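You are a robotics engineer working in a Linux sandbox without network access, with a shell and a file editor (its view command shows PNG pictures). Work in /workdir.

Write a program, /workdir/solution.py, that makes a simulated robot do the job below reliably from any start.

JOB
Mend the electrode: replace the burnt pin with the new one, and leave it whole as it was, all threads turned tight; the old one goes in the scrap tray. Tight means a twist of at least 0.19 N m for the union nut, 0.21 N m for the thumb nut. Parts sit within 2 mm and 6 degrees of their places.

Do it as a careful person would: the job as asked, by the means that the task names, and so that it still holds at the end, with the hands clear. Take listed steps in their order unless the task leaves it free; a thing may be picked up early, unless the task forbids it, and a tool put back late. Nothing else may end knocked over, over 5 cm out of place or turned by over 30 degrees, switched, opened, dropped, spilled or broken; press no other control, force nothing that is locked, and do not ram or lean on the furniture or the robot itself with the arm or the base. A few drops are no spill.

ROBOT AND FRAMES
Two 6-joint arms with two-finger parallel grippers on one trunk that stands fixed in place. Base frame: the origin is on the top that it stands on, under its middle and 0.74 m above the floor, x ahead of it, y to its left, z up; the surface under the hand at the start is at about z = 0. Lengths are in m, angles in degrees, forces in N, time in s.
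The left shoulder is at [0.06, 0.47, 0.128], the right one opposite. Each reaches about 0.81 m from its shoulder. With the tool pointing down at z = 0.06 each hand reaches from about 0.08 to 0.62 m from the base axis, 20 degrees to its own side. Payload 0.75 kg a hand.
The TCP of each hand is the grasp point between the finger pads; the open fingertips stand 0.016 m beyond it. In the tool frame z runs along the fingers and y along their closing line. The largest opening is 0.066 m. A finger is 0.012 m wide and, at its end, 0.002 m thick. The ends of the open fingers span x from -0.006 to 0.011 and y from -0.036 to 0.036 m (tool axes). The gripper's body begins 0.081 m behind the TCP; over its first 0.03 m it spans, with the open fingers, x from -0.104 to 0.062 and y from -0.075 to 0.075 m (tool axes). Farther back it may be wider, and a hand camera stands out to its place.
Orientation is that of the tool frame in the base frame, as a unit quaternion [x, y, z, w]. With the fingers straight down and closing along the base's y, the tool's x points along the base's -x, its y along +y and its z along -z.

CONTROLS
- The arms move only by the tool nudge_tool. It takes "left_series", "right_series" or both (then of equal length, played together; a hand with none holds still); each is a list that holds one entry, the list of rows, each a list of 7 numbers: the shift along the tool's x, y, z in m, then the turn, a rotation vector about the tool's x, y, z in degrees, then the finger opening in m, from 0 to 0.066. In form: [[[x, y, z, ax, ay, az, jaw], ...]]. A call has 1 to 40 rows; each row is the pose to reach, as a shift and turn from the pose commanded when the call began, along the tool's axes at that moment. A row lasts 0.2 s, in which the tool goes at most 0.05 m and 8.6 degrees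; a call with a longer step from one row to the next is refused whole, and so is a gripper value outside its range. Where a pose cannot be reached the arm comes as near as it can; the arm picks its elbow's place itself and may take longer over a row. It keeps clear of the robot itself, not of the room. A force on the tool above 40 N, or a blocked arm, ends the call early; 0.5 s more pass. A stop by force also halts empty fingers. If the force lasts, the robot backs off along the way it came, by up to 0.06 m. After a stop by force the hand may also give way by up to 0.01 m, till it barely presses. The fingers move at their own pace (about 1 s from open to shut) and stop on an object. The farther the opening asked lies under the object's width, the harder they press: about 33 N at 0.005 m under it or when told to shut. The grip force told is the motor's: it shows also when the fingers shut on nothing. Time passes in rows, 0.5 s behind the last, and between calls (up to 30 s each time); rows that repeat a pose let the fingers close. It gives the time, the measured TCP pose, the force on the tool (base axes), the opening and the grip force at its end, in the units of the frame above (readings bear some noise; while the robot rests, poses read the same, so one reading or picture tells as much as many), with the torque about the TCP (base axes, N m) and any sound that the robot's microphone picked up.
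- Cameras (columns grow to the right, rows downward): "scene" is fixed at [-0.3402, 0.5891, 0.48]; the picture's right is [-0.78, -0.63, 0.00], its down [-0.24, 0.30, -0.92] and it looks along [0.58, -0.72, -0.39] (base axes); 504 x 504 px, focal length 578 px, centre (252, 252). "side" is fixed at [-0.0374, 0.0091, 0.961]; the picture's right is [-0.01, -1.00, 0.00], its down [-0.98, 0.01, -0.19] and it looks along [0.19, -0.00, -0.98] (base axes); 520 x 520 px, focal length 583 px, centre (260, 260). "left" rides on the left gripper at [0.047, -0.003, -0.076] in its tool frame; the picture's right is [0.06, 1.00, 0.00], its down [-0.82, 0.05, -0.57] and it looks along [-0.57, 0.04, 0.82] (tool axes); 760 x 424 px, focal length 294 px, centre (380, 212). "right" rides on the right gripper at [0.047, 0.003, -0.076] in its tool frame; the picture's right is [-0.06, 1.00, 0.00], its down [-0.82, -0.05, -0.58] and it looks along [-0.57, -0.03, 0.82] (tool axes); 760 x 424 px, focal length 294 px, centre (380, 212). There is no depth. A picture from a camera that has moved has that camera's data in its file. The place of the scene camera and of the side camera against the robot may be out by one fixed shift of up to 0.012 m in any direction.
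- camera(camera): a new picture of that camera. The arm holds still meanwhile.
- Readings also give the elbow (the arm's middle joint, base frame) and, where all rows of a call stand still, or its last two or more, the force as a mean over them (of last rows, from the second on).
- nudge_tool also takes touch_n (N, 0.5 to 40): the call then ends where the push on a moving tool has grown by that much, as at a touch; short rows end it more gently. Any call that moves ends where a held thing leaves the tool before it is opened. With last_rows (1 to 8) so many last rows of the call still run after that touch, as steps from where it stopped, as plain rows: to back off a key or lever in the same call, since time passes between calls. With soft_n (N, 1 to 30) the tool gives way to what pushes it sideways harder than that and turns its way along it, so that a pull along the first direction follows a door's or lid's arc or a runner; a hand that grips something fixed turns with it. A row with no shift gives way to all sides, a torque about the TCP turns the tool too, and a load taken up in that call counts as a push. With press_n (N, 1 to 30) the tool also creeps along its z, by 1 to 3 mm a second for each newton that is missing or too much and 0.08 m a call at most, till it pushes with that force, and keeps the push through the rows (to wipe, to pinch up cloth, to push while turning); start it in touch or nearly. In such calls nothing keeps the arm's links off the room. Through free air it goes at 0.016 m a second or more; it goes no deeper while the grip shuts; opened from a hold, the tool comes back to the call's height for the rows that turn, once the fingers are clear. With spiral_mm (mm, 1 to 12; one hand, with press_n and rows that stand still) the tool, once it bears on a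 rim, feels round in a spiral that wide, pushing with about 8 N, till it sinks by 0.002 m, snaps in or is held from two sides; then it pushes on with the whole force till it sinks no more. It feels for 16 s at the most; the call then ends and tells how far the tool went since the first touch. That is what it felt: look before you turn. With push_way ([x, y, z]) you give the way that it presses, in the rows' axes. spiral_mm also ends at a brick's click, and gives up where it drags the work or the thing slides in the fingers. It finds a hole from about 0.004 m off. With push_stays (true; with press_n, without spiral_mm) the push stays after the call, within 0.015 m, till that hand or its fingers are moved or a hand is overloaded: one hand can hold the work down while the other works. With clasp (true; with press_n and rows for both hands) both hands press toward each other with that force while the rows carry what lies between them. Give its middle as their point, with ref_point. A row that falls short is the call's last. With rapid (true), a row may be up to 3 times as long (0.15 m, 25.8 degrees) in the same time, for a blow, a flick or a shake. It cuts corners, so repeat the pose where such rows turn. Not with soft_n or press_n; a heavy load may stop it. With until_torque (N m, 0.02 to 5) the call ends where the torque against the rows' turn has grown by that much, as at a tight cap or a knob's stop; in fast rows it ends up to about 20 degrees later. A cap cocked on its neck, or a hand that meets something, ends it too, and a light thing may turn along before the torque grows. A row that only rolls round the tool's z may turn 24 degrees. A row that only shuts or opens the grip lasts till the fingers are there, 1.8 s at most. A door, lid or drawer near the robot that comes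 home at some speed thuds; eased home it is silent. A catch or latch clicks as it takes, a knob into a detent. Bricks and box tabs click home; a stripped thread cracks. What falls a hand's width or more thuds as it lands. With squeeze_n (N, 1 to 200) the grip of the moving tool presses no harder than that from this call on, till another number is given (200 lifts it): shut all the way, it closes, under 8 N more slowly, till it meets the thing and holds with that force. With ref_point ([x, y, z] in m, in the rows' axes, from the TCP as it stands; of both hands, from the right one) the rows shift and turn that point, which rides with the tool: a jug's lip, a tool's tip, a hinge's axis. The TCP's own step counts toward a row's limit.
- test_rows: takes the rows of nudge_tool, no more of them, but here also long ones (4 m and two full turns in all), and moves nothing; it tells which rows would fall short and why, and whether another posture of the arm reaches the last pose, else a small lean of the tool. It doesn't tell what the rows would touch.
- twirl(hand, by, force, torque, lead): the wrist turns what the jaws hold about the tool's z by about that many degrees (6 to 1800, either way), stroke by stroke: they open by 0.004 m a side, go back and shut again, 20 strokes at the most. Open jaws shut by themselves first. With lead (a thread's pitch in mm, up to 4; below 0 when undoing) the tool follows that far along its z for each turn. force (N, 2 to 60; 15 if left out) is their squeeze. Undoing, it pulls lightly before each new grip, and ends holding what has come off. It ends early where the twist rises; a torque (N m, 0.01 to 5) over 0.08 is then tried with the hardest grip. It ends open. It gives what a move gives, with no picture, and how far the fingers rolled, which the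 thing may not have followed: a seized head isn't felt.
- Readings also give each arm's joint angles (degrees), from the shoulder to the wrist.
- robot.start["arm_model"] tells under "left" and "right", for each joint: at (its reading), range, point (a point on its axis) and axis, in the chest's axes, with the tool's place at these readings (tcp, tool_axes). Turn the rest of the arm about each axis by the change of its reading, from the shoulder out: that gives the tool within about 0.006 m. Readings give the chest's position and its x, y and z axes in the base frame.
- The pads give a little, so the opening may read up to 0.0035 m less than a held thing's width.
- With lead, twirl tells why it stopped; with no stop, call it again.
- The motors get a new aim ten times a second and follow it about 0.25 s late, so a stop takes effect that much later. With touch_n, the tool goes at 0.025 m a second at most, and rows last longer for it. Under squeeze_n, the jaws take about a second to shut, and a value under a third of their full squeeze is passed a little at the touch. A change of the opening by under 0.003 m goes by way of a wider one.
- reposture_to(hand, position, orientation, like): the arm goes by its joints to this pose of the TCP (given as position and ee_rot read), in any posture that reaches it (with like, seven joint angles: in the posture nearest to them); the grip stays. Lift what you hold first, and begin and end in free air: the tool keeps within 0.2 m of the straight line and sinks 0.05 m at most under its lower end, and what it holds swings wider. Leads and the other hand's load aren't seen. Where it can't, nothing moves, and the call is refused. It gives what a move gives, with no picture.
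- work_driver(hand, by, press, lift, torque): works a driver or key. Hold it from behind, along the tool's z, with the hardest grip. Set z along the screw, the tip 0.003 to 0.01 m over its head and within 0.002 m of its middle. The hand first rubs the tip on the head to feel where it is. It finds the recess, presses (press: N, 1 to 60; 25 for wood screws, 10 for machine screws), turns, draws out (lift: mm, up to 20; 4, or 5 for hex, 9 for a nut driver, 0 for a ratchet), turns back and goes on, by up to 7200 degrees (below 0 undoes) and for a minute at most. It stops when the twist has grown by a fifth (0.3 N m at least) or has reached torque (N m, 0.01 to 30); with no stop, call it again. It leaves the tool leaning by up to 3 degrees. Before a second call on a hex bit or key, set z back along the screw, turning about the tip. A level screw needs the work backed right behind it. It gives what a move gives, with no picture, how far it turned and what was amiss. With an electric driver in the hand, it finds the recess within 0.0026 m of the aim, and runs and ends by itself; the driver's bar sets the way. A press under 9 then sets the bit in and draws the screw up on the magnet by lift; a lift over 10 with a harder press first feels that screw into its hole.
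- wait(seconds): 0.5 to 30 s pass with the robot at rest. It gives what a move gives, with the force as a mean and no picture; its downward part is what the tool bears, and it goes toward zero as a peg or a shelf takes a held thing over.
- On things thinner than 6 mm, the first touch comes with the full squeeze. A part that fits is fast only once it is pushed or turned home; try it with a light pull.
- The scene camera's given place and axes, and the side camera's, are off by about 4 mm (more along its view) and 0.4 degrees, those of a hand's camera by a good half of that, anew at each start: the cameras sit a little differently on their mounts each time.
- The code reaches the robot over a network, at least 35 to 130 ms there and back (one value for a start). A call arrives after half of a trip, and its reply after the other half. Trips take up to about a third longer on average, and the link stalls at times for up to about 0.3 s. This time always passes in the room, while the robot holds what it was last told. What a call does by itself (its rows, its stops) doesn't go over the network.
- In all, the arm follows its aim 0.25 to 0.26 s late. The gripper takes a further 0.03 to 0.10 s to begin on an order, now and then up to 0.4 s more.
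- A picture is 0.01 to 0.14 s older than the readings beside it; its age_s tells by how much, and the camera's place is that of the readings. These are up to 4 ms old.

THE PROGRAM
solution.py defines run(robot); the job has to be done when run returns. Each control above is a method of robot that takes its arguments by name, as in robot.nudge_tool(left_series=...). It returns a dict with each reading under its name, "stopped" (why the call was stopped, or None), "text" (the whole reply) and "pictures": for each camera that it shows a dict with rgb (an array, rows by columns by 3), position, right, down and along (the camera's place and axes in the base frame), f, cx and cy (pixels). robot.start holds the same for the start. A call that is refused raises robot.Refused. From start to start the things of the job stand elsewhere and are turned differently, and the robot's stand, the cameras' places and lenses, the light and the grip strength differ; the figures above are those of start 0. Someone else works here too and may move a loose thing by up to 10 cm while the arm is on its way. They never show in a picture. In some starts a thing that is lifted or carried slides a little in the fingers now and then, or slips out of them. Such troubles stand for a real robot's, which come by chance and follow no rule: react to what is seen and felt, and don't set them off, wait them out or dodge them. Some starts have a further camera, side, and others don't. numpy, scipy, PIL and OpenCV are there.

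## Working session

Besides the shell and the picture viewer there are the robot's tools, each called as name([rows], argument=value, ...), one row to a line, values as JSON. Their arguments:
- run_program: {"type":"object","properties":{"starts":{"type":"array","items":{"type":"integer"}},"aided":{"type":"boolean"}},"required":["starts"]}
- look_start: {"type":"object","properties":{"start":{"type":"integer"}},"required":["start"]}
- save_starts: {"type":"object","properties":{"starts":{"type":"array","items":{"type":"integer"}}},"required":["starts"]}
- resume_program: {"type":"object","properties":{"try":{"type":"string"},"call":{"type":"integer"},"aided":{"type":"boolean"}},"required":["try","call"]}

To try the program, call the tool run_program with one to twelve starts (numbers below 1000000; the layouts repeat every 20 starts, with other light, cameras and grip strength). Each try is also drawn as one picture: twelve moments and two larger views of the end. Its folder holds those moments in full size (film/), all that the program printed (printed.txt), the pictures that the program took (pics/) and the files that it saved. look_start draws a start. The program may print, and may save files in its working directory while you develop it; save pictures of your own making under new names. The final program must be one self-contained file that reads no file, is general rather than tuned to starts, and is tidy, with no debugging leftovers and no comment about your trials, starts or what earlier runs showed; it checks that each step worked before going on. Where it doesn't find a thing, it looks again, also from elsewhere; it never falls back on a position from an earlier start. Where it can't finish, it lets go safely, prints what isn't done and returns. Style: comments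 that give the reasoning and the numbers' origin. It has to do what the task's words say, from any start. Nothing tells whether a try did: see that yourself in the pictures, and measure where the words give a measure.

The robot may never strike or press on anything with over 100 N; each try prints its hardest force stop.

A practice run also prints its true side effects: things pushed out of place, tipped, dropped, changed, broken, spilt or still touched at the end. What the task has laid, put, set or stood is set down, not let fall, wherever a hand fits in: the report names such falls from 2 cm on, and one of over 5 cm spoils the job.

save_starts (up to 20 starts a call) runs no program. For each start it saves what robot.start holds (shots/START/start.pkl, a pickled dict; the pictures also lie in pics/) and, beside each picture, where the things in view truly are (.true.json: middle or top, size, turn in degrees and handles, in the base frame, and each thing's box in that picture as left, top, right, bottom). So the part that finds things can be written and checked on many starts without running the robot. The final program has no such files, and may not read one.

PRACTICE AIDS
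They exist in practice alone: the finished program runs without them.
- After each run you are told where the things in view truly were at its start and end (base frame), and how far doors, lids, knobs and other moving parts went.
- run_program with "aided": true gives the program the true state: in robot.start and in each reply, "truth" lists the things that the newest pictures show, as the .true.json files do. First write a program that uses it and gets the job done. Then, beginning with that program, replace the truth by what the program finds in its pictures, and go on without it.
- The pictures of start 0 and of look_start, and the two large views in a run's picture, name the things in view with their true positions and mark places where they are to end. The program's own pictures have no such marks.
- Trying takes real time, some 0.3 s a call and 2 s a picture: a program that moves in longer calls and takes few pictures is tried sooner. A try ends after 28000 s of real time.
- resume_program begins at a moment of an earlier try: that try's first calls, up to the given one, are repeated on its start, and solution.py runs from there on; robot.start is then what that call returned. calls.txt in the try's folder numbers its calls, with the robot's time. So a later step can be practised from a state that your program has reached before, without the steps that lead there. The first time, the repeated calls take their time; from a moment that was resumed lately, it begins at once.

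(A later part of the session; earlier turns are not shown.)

```bash
cd /workdir; cat dev/p5_scene.py
```

```text
# ---------------------------------------------------------------- where things are, and ways between them

MARGIN = 0.012       # room kept in free moves, which stray by up to 6 mm
CRUISE = 0.075       # m over the bench for longer ways: above any loose thing, wherever it has been moved to
OVER_SEAT = (0.015, 1)   # so near a part's axis, at any height, it may have slid back onto the jig
CEILING = 0.32       # m: about as high as the hands reach with the fingers down
UPRIGHT = 12 * DEG   # a part that tilts less than this stands on its foot, or falls onto it
LEANING = (22, 68, 115, 155)   # tilts in degrees between those of rest, for a part that leans on something
FOUND = 0.58         # share of a shape's edges that a right pose explains at the least


class Scene:
    """Keeps track of all things, looks for them, and moves the hands among them."""

    def __init__(self, robot):
        self.arms = [Arm(robot, name) for name in ('left', 'right')]
        self.jig, self.trunk = Thing('jig', JIG), Thing('trunk', TRUNK, T=np.eye(4))
        self.feet = [Thing('arm', ARM_FOOT, T=pose([*arm.shoulder[:2], 0])) for arm in self.arms]
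        self.tray, self.holder = Thing('scrap tray', TRAY, RED, period=180), Thing('holder', HOLDER, period=90)
        self.thumb_nuts = [Part('thumb nut', THUMB_NUT, BRASS, (0, 51, 90, 180), (x, 82), free=97, width=27.4,
                                grip=18.5, belly=12, thread=(1.25, 6.4), tight=0.21) for x in STUDS]
        self.guard = Part('spatter guard', GUARD, BROWN, (0,), (0, 72), free=106, width=49.8, grip=17, belly=5,
                          period=180)
        self.union_nut = Part('union nut', UNION_NUT, BRASS, (0, 90, 180), (0, 52), free=106, width=41.4, grip=19,
                              belly=9, parted=29, thread=(1.5, 3.05), tight=0.19)
        self.face = Part('electrode face', FACE, COPPER, (0, 97, 180), (0, 60), free=106, width=23.8, grip=24.5,
                         belly=14, parted=20)
        self.sleeve = Part('sleeve', SLEEVE, None, (0, 90), (0, 50), free=106, width=16, grip=28.5, belly=12,
                           parted=14)
        self.pins = [Part(name, PIN, None, (0, 94), (0, 40), free=60, width=10, grip=50, belly=30)
                     for name in ('burnt pin', 'new pin')]
        self.old_pin, self.new_pin = self.pins
        self.assembly = [*self.thumb_nuts, self.guard, self.union_nut, self.face, self.sleeve, self.old_pin]
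        self.core = [self.union_nut, self.face, self.sleeve, *self.pins]   # each lies round the next
        self.electrode = Thing('electrode', JIG + [solid.moved(part.seat[:3, 3]) for part in self.assembly[:5]
                                                   for solid in part.shape], BROWN, period=180)
        self.things = [self.jig, self.trunk, *self.feet, self.tray, self.holder, self.new_pin, *self.assembly]
        self.bench, self.busy = None, None

    def known(self, *but):
        return [thing for thing in self.things if thing.T is not None and thing not in but]

    def arm_near(self, point):
        return min(self.arms, key=lambda arm: np.linalg.norm(arm.shoulder - point))

    # ---- moving among the things

    def obstacles(self, *but):
        clouds = [apply(thing.T, thing.cloud) for thing in self.known(*but)]
        return np.vstack(clouds + ([self.bench.cloud] if self.bench else []))

    def cleared(self, arm, tool, points):
        """The tool pose, raised till the hand and what it holds have room."""
        points = points[np.linalg.norm(points[:, :2] - tool[:2, 3], axis=1) < 0.23]
        while tool[2, 3] < CEILING:
            gap = hand_gaps(tool, arm.jaw, points).min()
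            if arm.holding:
                gap = min(gap, arm.holding.gap(tool @ arm.in_hand, points))
            if gap > MARGIN:
                break
            tool = raised(tool, max(MARGIN - gap, 0.004))
        return tool

    def travel(self, arm, goal):
        """Goes to the goal, or as far above it as leaves room. The way is straight for the joints, so the
        wrist turns the way that it can, and it is lifted over whatever stands near it."""
        if self.busy not in (None, arm):
            self.rest(self.busy)
        self.busy = arm
        points = self.obstacles(arm.holding)
        goal = self.cleared(arm, goal, points)
        end = arm.posture(goal)
        if end is None:
            raise Trouble(f'the {arm.name} arm does not reach {goal[:3, 3].round(3)}')
        x = untwist(inv(arm.tool) @ goal)
        rows = int(max(np.linalg.norm(x[:3]) / 0.022, np.linalg.norm(x[3:]) / (6 * DEG),
                       abs(end[5] - arm.q[5]) / (9 * DEG))) + 1
        way = [arm.model(q, arm.errors)[0] for q in np.linspace(arm.q, end, 2 * rows + 1)]
        need = np.array([self.cleared(arm, tool, points)[2, 3] for tool in way])
        # Each needed height holds 15 mm to both sides, since the arm cuts corners, and falls off beyond.
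        along = np.r_[0, np.cumsum([np.linalg.norm((a - b)[:2, 3]) + 0.1 * np.linalg.norm((a - b)[:3, 1])
                                    for a, b in zip(way, way[1:])])]
        lifted = need > [tool[2, 3] + 1e-6 for tool in way]
        heights = (np.where(lifted, need, 0) - 1.5 * np.maximum(np.abs(along - along[:, None]) - 0.015, 0)).max(1)
        if along[-1] > 0.03:
            heights = np.maximum(heights, CRUISE + (arm.holding.grip if arm.holding else TIP))
        way = [raised(tool, max(z - tool[2, 3], 0)) for tool, z in zip(way, heights)][::2]
        way = [tool for tool in way if np.abs(tool - arm.tool).max() > 1e-4 and np.abs(tool - goal).max() > 1e-4]
        if not arm.move(*way, goal, step=0.03):
            raise Trouble(f'the {arm.name} arm was stopped on its way: {arm.reply["stopped"]}')

    def rest(self, arm):
        """Back over its own side, where it is out of the other arm's way and above all things."""
        self.busy = arm
        self.travel(arm, fingers_down([0.17, arm.side * 0.31, 0.25], 0))
        self.busy = None

    def look_down(self, arm, point, yaw=0.0):
        """A picture taken with the open, empty hand at the point, or raised and turned from there as
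        little as gives it room; None if that is out of reach."""
        arm.jaw = WIDE_OPEN
        points = self.obstacles()
        goals = [self.cleared(arm, fingers_down(point, yaw + more * DEG), points) for more in (0, 40, -40, 80, -80)]
        for goal in sorted(goals, key=lambda goal: goal[2, 3] + 0.04 * abs(wrap(yaw_of(goal) - yaw))):
            if goal[2, 3] < min(point[2] + 0.12, CEILING) and arm.posture(goal) is not None:
                self.travel(arm, goal)
                return self.look(arm)
        return None

    # ---- seeing

    def look(self, arm):
        """Takes a picture. Where the jig is near, it also tells anew where the hand truly is."""
        view = arm.look()
        if arm.holding:
            arm.holding.T = arm.tool @ arm.in_hand
        if np.linalg.norm((arm.tool - self.jig.T)[:2, 3]) < 0.075:
            self.sight(view, self.jig, self.known(self.jig))
        return view

    def sight(self, view, landmark, others):
        arm, back = view.arm, inv(view.arm.camera(view))
        expected, J = arm.expect(view.q, self.jig.T, arm.errors)
        carry = adjoint(inv(arm.lens @ expected))
        fit = view.match(expected, J @ arm.doubt @ J.T + carry @ spread(0.5, 0.2) @ carry.T, landmark.shape,
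                         [(other.shape, back @ other.T) for other in others])
        if fit.share > FOUND - 0.08:
            arm.learn(view.q, self.jig.T, fit)
        return fit.share > FOUND - 0.08

    def in_front(self, view, thing, T):
        """The other things that may hide this one at pose T, with their poses in the camera's frame."""
        back = inv(view.arm.camera(view))
        here = apply(back @ T, thing.middle)
        others = []
        for other in self.known(thing):
            there = apply(back, other.place)
            nearest = here * np.clip(there @ here / (here @ here), 0, 1)
            if np.linalg.norm(there - nearest) < thing.size + other.size:
                others.append((other.shape, back @ other.T))
        return others

    def fit(self, view, thing, T, doubt, slide=True):
        """Fits the thing near the pose T. The fit's pose is in the bench's frame."""
        camera = view.arm.camera(view)
        fit = view.match(inv(camera) @ T, doubt, thing.shape, self.in_front(view, thing, T), slide)
        fit.T = camera @ fit.T
        if thing in self.pins and np.sin(tilt_of(fit.T)) > 0.8:
            fit.share /= 0.75   # lying, the steel mirrors the bench, and a quarter of its outline doesn't show
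        return fit

    def floors(self, point):
        """The heights on which a loose thing may lie near this point."""
        levels = [0.0]
        for thing, level in ((self.jig, PLATE_TOP), (self.tray, TRAY_FLOOR), (self.holder, self.holder.high[2]),
                             (self.guard, self.guard.high[2])):
            if thing.T is not None:
                outside = (np.abs(apply(inv(thing.T), point) - thing.middle) - (thing.high - thing.middle))[:2].max()
                if outside < 0.01:
                    levels.append(thing.T[2, 3] + level)
        return levels

    def possible(self, thing, T):
        """The tray and the holder stand on the bench. A part is not where its twin is, does not reach into
        another thing by more than a picture can err, and leans only where there is something to lean on."""
        place, points = apply(T, thing.middle), apply(T, thing.cloud)
        if not isinstance(thing, Part):
            return len(self.floors(place)) == 1
        near = [other for other in self.known(thing) if np.linalg.norm(other.place - place) < thing.size + other.size]
        for other in near:
            inside = np.any([solid.contains(apply(inv(other.T), points), -0.002) for solid in other.shape], axis=0)
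            if inside.mean() > 0.05 or other.shape is thing.shape and np.linalg.norm(other.place - place) < 0.01:
                return False
        rests = np.abs(np.array(thing.rests) * DEG - tilt_of(T)).min() < UPRIGHT
        return rests or cKDTree(points).query(self.obstacles(thing), distance_upper_bound=0.01)[0].min() < 0.01

    def guesses(self, view, thing, uv, reach, tilts):
        """For each of the tilts, the thing's best pose on the line of sight through uv."""
        camera = view.arm.camera(view)
        eye, ray = camera[:3, 3], camera[:3, :3] @ view.ray(uv)
        floors = {0.0}
        if isinstance(thing, Part):
            floors = {floor for z in (0.01, 0.09) for floor in self.floors(eye + ray * (z - eye[2]) / ray[2])}
        for tilt in tilts:
            tried = []
            for floor in floors:
                for rot in thing.turns(tilt):
                    height = apply(thing.resting(eye, floor, rot), thing.middle)[2]
                    T = thing.resting(eye + ray * (height - eye[2]) / ray[2], floor, rot)
                    slid = view.slide(inv(camera) @ T, thing.shape, reach)
                    place = apply(camera @ slid.T, thing.middle)
                    place = eye + (place - eye) * (height - eye[2]) / (place[2] - eye[2])
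                    if not floor or floor in self.floors(place):
                        tried.append((slid.share * slid.count ** 0.25, thing.resting(place, floor, rot)))
            # Before an arm has learnt its errors, the bench seems higher or lower and aslant to it.
            rough = 1 if view.arm.calibrated else 4
            fits = [self.fit(view, thing, T, spread(2 * rough, np.array([1.5 * rough, 1.5 * rough, 10]), T), False)
                    for _, T in sorted(tried, key=lambda pair: -pair[0])[:3]]
            fits = [fit for fit in fits if self.possible(thing, fit.T)]
            if fits:
                yield max(fits, key=lambda fit: fit.score)

    def spot(self, view, thing):
        """The poses at which the thing shows in this picture, the best first. They are looked for where
        the picture has the thing's tint or, if it has none, edges that no known thing explains."""
        camera = view.arm.camera(view)
        eye, radius = camera[:3, 3], view.f * min(thing.size, 0.05) / camera[2, 3]
        mask = view.tinted(thing.tint) if thing.tint else view.edgy(0.03) & ~self.bench.foreign_pixels(view)
        for other in self.known(thing):
            seen = inv(camera) @ other.T
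            if other in (self.jig, self.tray, self.holder, self.guard) and not (thing.tint and thing.tint == other.tint):
                if not thing.tint:   # a thing may lie on these, so only their own edges are left out
                    mask &= ~view.near_edges(seen, other.shape, 4)
            elif not (isinstance(other, Part) and thing.tint and thing.tint != other.tint):
                for cloud in other.clouds:
                    mask &= ~view.outline(apply(seen, cloud), 3)
        fits, tried = [], 0
        for uv in view.patches(mask, radius, 0.08):
            ray = camera[:3, :3] @ view.ray(uv)
            point = eye + ray * (thing.middle[2] - eye[2]) / ray[2]
            # Beyond 50 degrees from straight down, things are too far off to be made out.
            if tried < 6 and ray[2] < -0.64 and (not self.bench or self.bench.surrounds(point, thing.size + 0.02)):
                fits += self.guesses(view, thing, uv, 0.6 * radius + 4, thing.rests)
                tried += 1
        return sorted((fit for fit in fits if fit.share > FOUND - 0.08), key=lambda fit: -fit.score)

    def best_spot(self, views, thing):
        """The view that shows the thing best, and its fit there; None if none shows it."""
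        found = [(view, fit) for view in views for fit in self.spot(view, thing)[:1] if fit.share > FOUND]
        return max(found, key=lambda pair: pair[1].score, default=None)

    def measure(self, view, thing):
        """Puts the thing's pose right if it shows within some millimetres of where it should be."""
        fit = self.fit(view, thing, thing.T, spread(np.array([3, 3, 1]), np.array([0.7, 0.7, 4]), thing.T))
        # A part on its seat has no more than 2 mm of play.
        found = fit.share > FOUND and (not self.at_seat(thing) or self.at_seat(thing, fit.T))
        if found:
            thing.T = fit.T
        return found

    def at_seat(self, thing, T=None, within=(0.0025, 0.003)):
        """Whether the thing is a part that lies so near its seat, across the axis and along it. One picture
        tells the height to about 1.5 mm, and a part that has not gone home stands 5 mm high or more."""
        if not isinstance(thing, Part):
            return False
        off = ((thing.T if T is None else T) - self.jig.T @ thing.seat)[:3, 3]
        return np.hypot(*off[:2]) < within[0] and abs(off[2]) < within[1]

    def seated(self, view, part):
        """Whether the picture shows the part on its seat."""
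        seat = self.jig.T @ part.seat
        fit = self.fit(view, part, seat, spread(np.array([0.7, 0.7, 3]), np.array([3, 3, 1]), seat), False)
        return fit.share > FOUND - 0.08 and self.at_seat(part, fit.T) and tilt_of(fit.T) < 5 * DEG

    def on_axis(self, view, part):
        """The part's best fit at any height over its seat, where it ends if it sticks or slides back."""
        seat = self.jig.T @ part.seat
        doubt = spread(np.array([0.7, 0.7, 3]), np.array([3, 3, 1]), seat)
        return max((self.fit(view, part, raised(seat, height), doubt, False)
                    for height in np.arange(0, part.free - seat[2, 3], 0.006)), key=lambda fit: fit.score)

    def inspect(self, thing, place):
        """Looks at the place from close above and from two sides, which tells top from bottom, and sets
        the thing's pose if both pictures bear one out."""
        arm, views = self.arm_near(place), []
        for yaw in (0, -80, 80, -160):
            if len(views) < 2:
                view = self.look_down(arm, place + (0.035 + thing.size) * UP, yaw * arm.side * DEG)
                views += [view] if view else []
        found, tilts = [], thing.rests + (LEANING if isinstance(thing, Part) else ())
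        for first, second in zip(views, views[::-1]):
            seen = apply(inv(arm.camera(first)), place)
            fits = list(self.guesses(first, thing, first.project(seen), first.f * 0.012 / seen[2], tilts))
            if self.at_seat(thing, pose(place), OVER_SEAT):
                fits.append(self.on_axis(first, thing))
            for fit in fits:
                fit = self.fit(first, thing, fit.T, spread(2, 8), False)   # it may lean on something
                other = self.fit(second, thing, fit.T, spread(1, 2), False)
                if fit.share + other.share > 2 * FOUND and self.possible(thing, fit.T):
                    found.append((fit.score + other.score, fit.T @ twist(untwist(inv(fit.T) @ other.T) / 2)))
        if found:
            thing.T = max(found, key=lambda pair: pair[0])[1]
        return bool(found)

    def likely_places(self, thing, was):
        """Where a lost thing may be: back on the jig, or wherever it seems to show in pictures taken ever
        farther from where it was. The hand stays on this side of the leaflet and of the bench's edge."""
        if self.at_seat(thing, was, OVER_SEAT):
            yield apply(self.jig.T @ thing.seat, thing.middle)
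        for step in (0, -0.09, 0.09, -0.18, 0.18, -0.27, 0.27):
            for way, turned in (([1, 0], False), ([0, 1], True)):
                point = np.r_[apply(was, thing.middle)[:2] + step * np.array(way), 0.12 + 1.5 * thing.size]
                if not step or self.bench.open_between(self.jig.place, point):
                    arm = self.arm_near(point)
                    view = self.look_down(arm, point, -turned * arm.side * np.pi / 2)
                    for fit in self.spot(view, thing) if view else ():
                        yield apply(fit.T, thing.middle)

    def search(self, thing):
        """Looks for a thing that is not where it was. Meanwhile it counts as being nowhere."""
        was, thing.T, looked = thing.T, None, []
        try:
            for place in self.likely_places(thing, was):
                if all(np.linalg.norm(place - other) > 0.01 for other in looked):
                    looked.append(place)
                    if self.inspect(thing, place):
                        return
            raise Trouble(f'the {thing.name} is nowhere to be seen')
        finally:
            thing.astray = thing.T is None
            thing.T = was if thing.astray else thing.T

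    # ---- the first look round

    def scan(self, arm, x):
        """Pictures from high up over the arm's own half of the bench, looking across it. The clear strip of
        a picture is 0.17 m deep there, so steps of 0.1 m leave no gaps."""
        views = []
        for y in (0.34, 0.24, 0.14):
            self.travel(arm, fingers_down([x, arm.side * y, 0.27], -arm.side * np.pi / 2))
            views.append(arm.look())
        return views

    def survey(self):
        """Finds the electrode, the tray, the new pin and the bare bench; looks on where one is missing."""
        for arm in self.arms:   # the leaflet, 0.27 m tall, may stand right before the hands
            arm.move(fingers_down([*arm.tool[:2, 3], 0.31], 0), fingers_down([0.17, arm.side * 0.31, 0.28], 0), step=0.035)
        views = []
        for x in (0.14, 0.26, 0.02):
            views += [view for arm in self.arms for view in self.scan(arm, x)]
            if self.make_out(views):
                return
        missing = [thing.name for thing in (self.jig, self.tray, self.holder) if thing.T is None]
        raise Trouble('not found: ' + ', '.join(missing))

    def make_out(self, views):
        if self.jig.T is None and not self.find_electrode(views):
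            return False
        for thing in (self.tray, self.holder):
            self.bench = Bench(views, self.jig, self.known())
            found = self.best_spot(views, thing) if thing.T is None else None
            if found:
                thing.T = upright([*found[1].T[:2, 3], 0], yaw_of(found[1].T))
        if self.holder.T is None or self.tray.T is None:
            return False
        self.new_pin.T = raised(self.holder.T, HOLDER_FLOOR)
        self.bench = Bench(views, self.jig, self.known())
        return True

    def find_electrode(self, views):
        """The first sighting fixes the jig's place for good; all that follows is measured against it."""
        found = [self.best_spot([view for view in views if view.arm is arm], self.electrode) for arm in self.arms]
        if None in found:
            return False
        self.jig.T = upright([*found[0][1].T[:2, 3], 0], yaw_of(found[0][1].T))
        for view, fit in found:
            flipped = abs(wrap(yaw_of(fit.T) - yaw_of(self.jig.T))) > np.pi / 2
            seen = inv(view.arm.camera(view)) @ fit.T @ upright([0, 0, 0], flipped * np.pi)
            view.arm.learn(view.q, self.jig.T, view.match(seen, spread(5, 3), self.electrode.shape, (), False))
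        for view in views:
            if view not in dict(found):
                self.sight(view, self.electrode, ())
        stand = twist(np.mean([arm.errors[8:14] for arm in self.arms], axis=0))
        for thing in (self.trunk, *self.feet):
            thing.T = stand @ thing.T
        for part in self.assembly:
            part.T = self.jig.T @ part.seat
        return True

    def calibrate(self, arm):
        """Learns the arm's errors where it will work: over the electrode, from three sides."""
        seen = 0
        for height, yaw in ((0.18, -60), (0.16, 60), (0.14, 0), (0.16, -30), (0.14, 30)):
            self.travel(arm, fingers_down(self.jig.T[:3, 3] + height * UP, yaw * arm.side * DEG))
            seen += self.sight(arm.look(), self.electrode, ())
            if seen == 3:
                arm.practised = True
                return
        raise Trouble(f'the {arm.name} camera does not make out the electrode from near by')
```

```bash
cd /workdir; cat dev/p6_job.py
```

```text
# ---------------------------------------------------------------- the job

SLOW = 0.006          # m a row, for a part that slides on a stud, on the pin or in the bore
ON_AXIS = (0.004, 1)  # so near its own axis, at any height, a part is guided by the jig


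class Job(Scene):

    # ---- choosing grips and places

    def roomiest(self, arm, jaw, choices, points, room=0.005):
        """Of (tool pose, drawback) pairs, the one that best weighs the room for the hand, on its way straight
        down too, against the drawback (in m of room). None if none is within reach and leaves the
        gripper's body that `room`."""
        points = points[np.linalg.norm(points[:, :2] - choices[0][0][:2, 3], axis=1) < 0.25]
        rated = []
        for tool, drawback in choices:
            fingers, body = np.min([hand_gaps(raised(tool, height), jaw, points)
                                    for height in np.arange(0, 0.08, 0.015)], axis=0)
            if fingers > 0.001 and body > room:
                rated.append((2 * min(fingers, 0.006) + min(body, 0.02) - drawback, tool))
        rated.sort(key=lambda pair: -pair[0])
        return next((tool for _, tool in rated
                     if all(arm.posture(raised(tool, height)) is not None for height in (0, 0.1))), None)

    def hold_for(self, arm, part, T, in_hand, room=0.005):
        """The tool pose for the part at T, turned about the vertical in any way that makes no difference to it."""
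        choices = []
        for spin in np.arange(0, 360, part.period or 30) * DEG:
            yaw = spin if part.period else spin - yaw_of(T @ inv(in_hand))
            tool = upright(T[:3, 3], yaw) @ pose(rot=T[:3, :3]) @ inv(in_hand)
            # Turned a little toward the far side, the last joint has the most room and the camera a free view.
            drawback = 0.002 * abs(wrap(yaw_of(tool) + arm.side * 10 * DEG))
            choices.append((tool, drawback + (0.05 if part.period and arm.holding and spin else 0)))
        return self.roomiest(arm, part.jaw, choices, self.obstacles(part), room)

    def grip_for(self, arm, part):
        """The grip from above for a part that stands; None if it has fallen over or is hemmed in."""
        if not isinstance(part, Part) or tilt_of(part.T) > UPRIGHT:
            return None
        return self.hold_for(arm, part, upright(part.T[:3, 3], yaw_of(part.T)), part.upright_hold)

    def free_places(self, arm, part):
        """Poses for the part on bare bench on the arm's side, the nearest first. Each leaves 25 mm for the
        fingers all round, and 40 mm to the bench's border. A fallen part may roll, and needs room for a
        leaning hand, so places with 80 mm round them come first."""
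        points = self.obstacles(part)
        taken = cKDTree(points[points[:, 2] < 0.15, :2])
        cells = self.bench.cells[::2, ::2].reshape(-1, 3)
        cells = cells[((cells - self.jig.place)[:, 1] * arm.side > 0) & (self.bench.room_at(cells) > 0.05)]
        room = taken.query(cells[:, :2])[0]
        cost = np.linalg.norm(cells - part.place * [1, 1, 0], axis=1)
        if tilt_of(part.T) > UPRIGHT:
            cost += 5 * np.maximum(0.08 - room, 0)
        for cell in cells[room > 0.03][np.argsort(cost[room > 0.03])]:
            for spin in (0, np.pi / 2)[:2 if part.period else 1]:
                T = upright(cell, yaw_of(self.jig.T) + spin)
                outline = apply(T, part.cloud[::3])
                if self.bench.room_at(outline).min() > 0.04 and taken.query(outline[:, :2])[0].min() > 0.025:
                    yield T

    def place_for(self, arm):
        """A pose on the bench for the held part, as nearly upright as the hand has ample room for. From
        there a squat part tips on toward its foot by itself."""
        part = arm.holding
        part.T = arm.tool @ arm.in_hand
        held, level = tilt_of(part.T), turn(np.arctan2(part.T[1, 2], part.T[0, 2]) * UP)
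        places = list(itertools.islice(self.free_places(arm, part), 0, 300, 1 if held < UPRIGHT else 20))
        for tilt in np.arange(max(held - 95 * DEG, 0), max(held, UPRIGHT), 4 * DEG):
            rot = level @ turn([0, tilt - held, 0]) @ level.T @ part.T[:3, :3]
            for place in places:
                T = place if part.period else part.resting(place[:3, 3], 0, rot)
                if self.hold_for(arm, part, T, arm.in_hand, 0.018 if held < UPRIGHT else 0.008) is not None:
                    return T
        raise Trouble(f'there is no room on the bench for the {part.name}')

    # ---- taking up

    def hover(self, arm, thing):
        """A picture from over the thing; from over its grip if it is a part that stands."""
        grip = self.grip_for(arm, thing)
        if grip is not None:
            return self.look_down(arm, grip[:3, 3] + 0.045 * UP, yaw_of(grip))
        return self.look_down(arm, thing.place + (0.035 + thing.size) * UP, -arm.side * np.pi / 2)

    def locate(self, thing, lean=0.0):
        """Makes sure where the thing is now, and gives the arm for it: the nearer one, reckoned from `lean`
        to the left of it."""
        for _ in range(3):
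            arm = self.arm_near(thing.place + [0, lean, 0])
            if not arm.practised:
                self.calibrate(arm)
            if not thing.astray:
                view = self.hover(arm, thing)
                if view and self.measure(view, thing):
                    return arm
            self.search(thing)
        raise Trouble(f'the {thing.name} cannot be made out')

    def grasp(self, arm, part, grip):
        """Brings the open fingers straight down round the part."""
        arm.jaw = part.jaw
        shift, angle = arm.miss(grip)
        if np.hypot(*shift[:2]) > 0.008 or angle > 8 * DEG:
            self.travel(arm, raised(grip, 0.04))
        arm.settle(raised(grip, max(arm.tool[2, 3] - grip[2, 3], 0)), 2 * MM)
        arm.move(grip, step=0.008, touch_n=25)
        if arm.tool[2, 3] > grip[2, 3] + 0.007:
            raise Trouble(f'the fingers do not get down to the {part.name}')
        arm.settle(grip, 0.8 * MM)

    def close_on(self, arm, part):
        arm.set_jaw(0)
        if not -0.0045 < arm.opening - part.width < 0.002:   # the pads give by up to 3.5 mm
            raise Trouble(f'the fingers did not close on the {part.name}')
        arm.holding, arm.in_hand = part, inv(arm.tool) @ part.T
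        arm.in_hand[1, 3] -= apply(arm.in_hand, np.array([0, 0, part.belly]))[1]   # the fingers centre it

    def take(self, part, lean=0.0):
        """Finds the part, stands it up or unscrews it as need be, and lifts it clear. Gives the arm."""
        for _ in range(7):
            arm = self.locate(part, lean)
            grip = self.grip_for(arm, part)
            if grip is not None:
                break
            part.astray = True   # whatever comes of it, it has to be looked at afresh
            self.stand_up(arm, part)
        else:
            raise Trouble(f'the {part.name} will not stand')
        part.T = upright(part.T[:3, 3], yaw_of(part.T))
        on_jig = self.at_seat(part, within=ON_AXIS)
        self.grasp(arm, part, grip)
        if on_jig and part.pitch:
            self.unscrew(arm, part)
        elif on_jig or self.measure(self.look(arm), part):   # a loose part may have been moved meanwhile
            self.close_on(arm, part)
        else:
            raise Trouble(f'the {part.name} is not between the fingers')
        if on_jig:
            self.draw_off(arm)
        else:
            arm.move(raised(arm.tool, 0.02), step=SLOW)
        return arm

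    def draw_off(self, arm):
        """Lifts the held part along its axis till it is free. Rubbing on the loose part inside it, it can take
        that one along; so partway up it is moved round in a small circle, which lets that drop back."""
        part = arm.holding
        foot = arm.tool @ arm.in_hand

        def tool_at(height):
            return pose([*(self.jig.T @ part.seat)[:2, 3], height], foot[:3, :3]) @ inv(arm.in_hand)

        inner = next((other for other in self.core[self.core.index(part) + 1:] if self.at_seat(other)), None) \
            if part in self.core else None
        partway = tool_at(part.seat[2, 3] + part.parted)
        for again in range(3):
            if inner and (again or arm.tool[2, 3] < partway[2, 3]):
                arm.move(partway, step=SLOW, free=not again, touch_n=12 if again else 30)
                arm.move(*(pose([0.0015 * np.cos(a), 0.0015 * np.sin(a), 0]) @ partway
                           for a in np.arange(9) * np.pi / 4), free=False)
                arm.settle(partway, 0.8 * MM)
            arm.move(tool_at(part.free + (0.02 if inner else 0.008)), step=SLOW)   # from there the inner one shows
            if not inner or self.seated(self.look(arm), inner):
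                return
        inner.astray = True

    def stand_up(self, arm, part):
        """Grips a fallen part with the hand leaning toward its top, and sets it down on free bench with the
        hand leaning the other way; that turns it by up to 90 degrees. One that stands hemmed in is
        fetched out in the same way."""
        tilt, axis = tilt_of(part.T), part.T[:3, 2]
        headings = [np.arctan2(axis[1], axis[0])] if np.sin(tilt) > np.sin(UPRIGHT) else np.arange(12) * np.pi / 6
        if part.period:
            headings = [yaw_of(part.T), yaw_of(part.T) + np.pi]
        shifts = (0, -0.012, 0.012, 0.022) if part in self.pins else (0,)   # all along a pin's shank
        choices = [(leaning(apply(part.T, (part.belly + shift) * UP), heading, lean, flip) @ pose(-PAD),
                    0.06 * abs(min(tilt, 45 * DEG) - lean) + 0.2 * abs(shift))
                   for heading in headings for flip in (0, np.pi) for lean in np.arange(-45, 46, 5) * DEG
                   for shift in shifts]
        grip = self.roomiest(arm, part.jaw, choices, self.obstacles(part))
        if grip is None:
            self.drag_out(arm, part)
        else:
            self.grasp(arm, part, grip)
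            self.close_on(arm, part)
            arm.move(raised(arm.tool, 0.02), step=SLOW)
            self.put_aside(arm)

    def drag_out(self, arm, part):
        """Draws a part that the fingers can't get round 30 mm toward open bench, with their shut tips on its
        top or in its hole."""
        points, outline = self.obstacles(part), apply(part.T, part.cloud)
        taken = cKDTree(points[(points[:, 2] > outline[:, 2].min() + 0.003) & (points[:, 2] < 0.15), :2])
        way = max((0.03 * turn(a * UP)[0] for a in np.arange(16) * np.pi / 8), key=lambda way: sum(
            np.minimum(taken.query((outline + share * way)[:, :2])[0], 0.03).mean() for share in (0.3, 1)))
        top = np.r_[part.place[:2], outline[np.linalg.norm((outline - part.place)[:, :2], axis=1) < 0.025, 2].max()]
        tool = self.roomiest(arm, 0, [(leaning(top, heading, lean) @ pose([-PAD[0], 0, -TIP]), 0.02 * abs(lean))
                                      for heading in np.arange(12) * np.pi / 6 for lean in (0, 30 * DEG, -30 * DEG)],
                             points)
        if tool is None:
            raise Trouble(f'the fingers have no room to get at the {part.name}')
        arm.jaw = 0
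        self.travel(arm, raised(tool, 0.02))
        arm.settle(raised(tool, 0.01), MM)
        self.lower(arm, raised(tool, -0.004))
        arm.move(raised(arm.tool, -0.002), pose(way) @ raised(arm.tool, -0.002), step=0.003, free=False, touch_n=20)
        self.withdraw(arm)

    # ---- setting down

    def check_hold(self, view):
        """Finds how the part sits in the fingers. It can slide along the pads and swing about the line
        between them; where it doesn't show as it was, larger slides and swings are tried."""
        arm, part = view.arm, view.arm.holding
        about_pads = adjoint(inv(arm.in_hand) @ pose(PAD))
        doubt = about_pads @ spread(np.array([1.5, 0.4, 2]), np.array([0.7, 3, 0.7])) @ about_pads.T

        def fit_from(swing, x, z):
            in_hand = pose(PAD + [x * MM, 0, z * MM], turn([0, swing * DEG, 0])) @ pose(-PAD) @ arm.in_hand
            return view.match(inv(arm.lens) @ in_hand, doubt, part.shape, (), False)

        fit = fit_from(0, 0, 0)
        if fit.share < FOUND + 0.04:
            fit = max([fit] + [fit_from(swing, x, z) for swing in (-24, -12, 0, 12, 24)
                               for x, z in ((0, 0), (-5, 0), (5, 0), (0, 5), (0, -5))], key=lambda fit: fit.score)
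        if fit.share > FOUND - 0.08:
            arm.in_hand = arm.lens @ fit.T

    def lower(self, arm, tool):
        """Goes straight down to the tool pose and 1.5 mm beyond; tells whether the part got there."""
        for _ in range(3):
            before = arm.tool[2, 3]
            arm.move(raised(tool, -0.0015), step=0.005, free=False, touch_n=15)
            if arm.tool[2, 3] < tool[2, 3] + 0.0005 or arm.tool[2, 3] > before - 0.001:
                break
        return arm.tool[2, 3] < tool[2, 3] + 0.003

    def put(self, arm, T, entry, within):
        """Brings the part to T, straight down from `entry` above it, where it is lined up to `within`, and
        lets go. Tells whether it got there; if not, it is still held."""
        part = arm.holding
        tool = self.hold_for(arm, part, T, arm.in_hand)
        if tool is not None:
            self.travel(arm, raised(tool, entry))
            self.check_hold(self.look(arm))
            tool = self.hold_for(arm, part, T, arm.in_hand)
        if tool is None:
            return False
        if arm.miss(tool)[1] > 8 * DEG:
            self.travel(arm, raised(tool, entry))
        arm.settle(raised(tool, entry), within)
        if not self.lower(arm, tool):
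            return False
        self.release(arm)
        return True

    def release(self, arm):
        part, arm.holding = arm.holding, None
        part.T = arm.tool @ arm.in_hand
        arm.set_jaw(part.jaw)

    def withdraw(self, arm):
        arm.move(raised(arm.tool, 0.04), step=0.01)

    def put_aside(self, arm):
        """Sets the held part on free bench. A place where it meets something is kept clear of from then on."""
        for _ in range(3):
            T = self.place_for(arm)
            done = self.put(arm, T, 0.012, 2 * MM)
            self.withdraw(arm)
            if done:
                return
            self.things.append(Thing('something', [Solid(0, 28, 15, '', hollow=True)], T=pose(T[:3, 3] * [1, 1, 0])))
        raise Trouble(f'the {arm.holding.name} cannot be set down')

    # ---- threads

    def stroke(self, arm):
        """The range of the last joint through which the hand can roll here, clear of the trunk and the leaflet."""
        points = np.vstack([apply(self.trunk.T, self.trunk.cloud), self.bench.cloud])
        ends = []
        for way in (-1, 1):
            angle = 0
            while abs(arm.rolled + angle + way * 3 * DEG) < 166 * DEG and hand_gaps(
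                    arm.tool @ upright([0, 0, 0], angle + way * 3 * DEG), WIDE_OPEN, points)[1] > MARGIN:
                angle += way * 3 * DEG
            ends.append(arm.rolled + angle)
        if ends[1] - ends[0] < np.pi / 2:
            raise Trouble('the hand has no room to turn')
        return ends

    def centre(self, arm, nut, turns, within=0.8 * MM, offset=0.0):
        """Sets the open fingers round the nut as it stands so many turns above its seat."""
        height = nut.grip + nut.pitch * np.clip(turns, 0, nut.turns_on)
        arm.settle(fingers_down((self.jig.T @ nut.seat)[:3, 3] + height * UP, yaw_of(arm.tool)) @ pose([-offset, 0, 0]),
                   within)

    def unscrew(self, arm, nut):
        """Undoes the nut, stroke by stroke, till it follows a light pull. Ends holding it."""
        loosely, start = nut.width + 0.007, arm.rolled
        low, high = self.stroke(arm)
        for more in (0, 0.9, 0.9, 0.9):
            goal = max(nut.turns_on + 0.4, nut.undone + more)
            while nut.undone < goal - 0.01:
                angle = min(high - low, (goal - nut.undone) * 2 * np.pi)
                arm.roll(low + angle - arm.rolled, loosely)
                self.centre(arm, nut, nut.undone, 1.2 * MM)
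                arm.roll(-angle, 0, nut.pitch * angle / (2 * np.pi))
                if arm.opening < nut.width - 0.0045:
                    raise Trouble(f'the fingers missed the {nut.name}')
                nut.undone += angle / (2 * np.pi)
            arm.roll(start - arm.rolled, loosely)
            self.centre(arm, nut, nut.turns_on, offset=PAD[0])
            nut.T = self.jig.T @ nut.loose
            self.close_on(arm, nut)
            # The soft arm may trail by 6 mm, so a free nut rises by at least half of this.
            held = arm.tool
            arm.move(raised(held, 0.012), step=SLOW, free=False, touch_n=20)
            if arm.tool[2, 3] > held[2, 3] + 0.005:
                return
            arm.move(held, free=False)
            arm.holding = None
        raise Trouble(f'the {nut.name} does not come off')

    def screw_on(self, arm, nut):
        """Runs the nut down till the twist rises, then tightens it in small steps."""
        loosely, turns, idle = nut.width + 0.007, 0, []
        low, high = self.stroke(arm)
        angle = high - low
        # The thread may take up to one turn to catch. Strokes that can reach the seat go at half the speed,
        # since a stop takes effect 0.25 s late.
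        while turns < nut.turns_on + 2.5:
            arm.roll(low - arm.rolled, loosely)
            self.centre(arm, nut, nut.turns_on - max(turns - 0.5, 0), 1.2 * MM)
            turns += angle / (2 * np.pi)
            nut.undone = max(nut.turns_on - turns, 0)
            if not arm.roll(angle, 0, -nut.pitch * angle / (2 * np.pi), until_torque=0.1,
                            rate=(23 if turns < nut.turns_on - 0.3 else 12) * DEG):
                turns -= (high - arm.rolled) / (2 * np.pi)
                if turns > nut.turns_on - 0.6:
                    break
            else:
                idle.append(arm.torque)
        else:
            raise Trouble(f'the {nut.name} does not run down')
        self.tighten(arm, nut, max(np.median(idle), 0) if idle else 0.05, (low + high) / 2)

    def tighten(self, arm, nut, idle, middle):
        """The twist is the wrist's torque less that of free running. It is brought 0.1 N m above what is asked,
        five times the reading's noise. It grows by about 0.017 N m a degree."""
        for _ in range(3):
            arm.roll(middle - 30 * DEG - arm.rolled, nut.width + 0.007)
            self.centre(arm, nut, 0, offset=PAD[0])   # off the pads' middle, the nut walks out under this load
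            arm.set_jaw(0)
            twists = [0.0]
            while arm.rolled < middle + 30 * DEG and np.mean(twists[-2:]) < nut.tight + 0.1:
                arm.roll(np.clip((nut.tight + 0.1 - twists[-1]) / 0.035, 1.5, 5) * DEG, 0, hold=2)
                twists.append(arm.torque - idle)
            arm.set_jaw(nut.jaw)
            if max(np.convolve(twists, [0.5, 0.5], 'valid')) > nut.tight + 0.06:
                return
        raise Trouble(f'the {nut.name} does not come tight')

    # ---- the steps

    def lay_aside(self, part):
        arm = self.take(part, -self.tray_side * 0.02)
        self.put_aside(arm)
        self.locate(part)

    def scrap(self, pin):
        """Stands the pin in the tray, and looks at both afterwards. One that fell in is set down anew."""
        if pin.astray or not self.in_tray(pin):
            self.locate(self.tray)
            arm = self.take(pin, self.tray_side * 0.09)
            if not self.put(arm, upright(self.tray.T[:3, 3] * [1, 1, 0] + TRAY_FLOOR * UP), 0.03, 2 * MM):
                raise Trouble(f'the {pin.name} does not go down into the tray')
            self.withdraw(arm)
        self.locate(self.tray)
        self.locate(pin)
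        if not self.in_tray(pin):
            raise Trouble(f'the {pin.name} is not in the tray')

    def in_tray(self, pin):
        return (np.abs(apply(inv(self.tray.T) @ pin.T, pin.cloud))[:, :2] < self.tray.high[:2]).all()

    def install(self, part):
        arm = self.take(part)
        T = self.jig.T @ part.loose
        for _ in range(3):
            if self.put(arm, T, part.free + 0.004 - T[2, 3], 0.4 * MM):
                break
            if self.at_seat(part, arm.tool @ arm.in_hand, ON_AXIS):
                self.draw_off(arm)
        else:
            raise Trouble(f'the {part.name} does not go down into its place')
        if part.pitch:
            part.undone = part.turns_on
            self.screw_on(arm, part)
        self.withdraw(arm)
        part.T = self.jig.T @ part.seat
        view = self.hover(arm, part)
        if not (view and self.seated(view, part)):
            part.astray = True
            raise Trouble(f'the {part.name} is not on its seat')

    def free_hand(self, arm):
        """After trouble: a part still held is left on the jig if it is caught there, else set on the bench."""
        part = arm.holding
        if part:
            part.T = arm.tool @ arm.in_hand
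            caught = self.at_seat(part, within=ON_AXIS) and part.T[2, 3] < part.free - 0.003
            if arm.opening > 0.003 and not caught:
                try:
                    return self.put_aside(arm)
                except Slipped:
                    part.T = arm.tool @ arm.in_hand
                except Trouble:   # with no better place, it goes down where it is
                    arm.move(raised(arm.tool, -apply(arm.tool @ arm.in_hand, part.cloud)[:, 2].min()),
                             step=SLOW, free=False, touch_n=12)
            self.release(arm)
            part.astray = True
        elif arm.jaw == 0:
            arm.set_jaw(arm.opening + 0.01)
        self.withdraw(arm)

    def do(self, step, part):
        for _ in range(5):
            try:
                return step(part)
            except Trouble as trouble:
                print(f'{trouble}; trying again')
                if self.busy:
                    self.free_hand(self.busy)
        raise Trouble(f'gave up on the {part.name}')

    def steps(self):
        """Off from the top down, on again in the reverse order. The first step makes sure of the new pin
        before anything is taken apart, and the last is a check of the tray."""
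        self.tray_side = np.sign((self.tray.place - self.jig.place)[1])
        nuts = sorted(self.thumb_nuts, key=lambda nut: -self.tray_side * nut.place[1])
        covers = [*nuts, self.guard, self.union_nut, self.face, self.sleeve]
        return [(self.locate, self.new_pin), *((self.lay_aside, part) for part in covers), (self.scrap, self.old_pin),
                *((self.install, part) for part in [self.new_pin, *covers[::-1]]), (self.scrap, self.old_pin)]

    def leave(self):
        """Lets go of whatever is still held, and takes the hand away from the work."""
        arm = self.busy
        if arm:
            if arm.holding or arm.jaw == 0:
                self.free_hand(arm)
            self.rest(arm)


def run(robot):
    job, steps = Job(robot), None
    try:
        job.survey()
        steps = job.steps()
        while steps:
            job.do(*steps[0])
            steps.pop(0)
        print('The electrode is mended, and the burnt pin is in the scrap tray.')
    except Exception as trouble:   # whatever it was, the hand has to let go and leave
        left = ', '.join(f'{step.__name__.replace("_", " ")} {part.name}' for step, part in steps or ())
        print(f'Stopped: {trouble}. Not done: {left or "the whole job"}.')
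    try:
        job.leave()
    except Trouble as trouble:
        print(f'The hand could not be taken away: {trouble}.')
```

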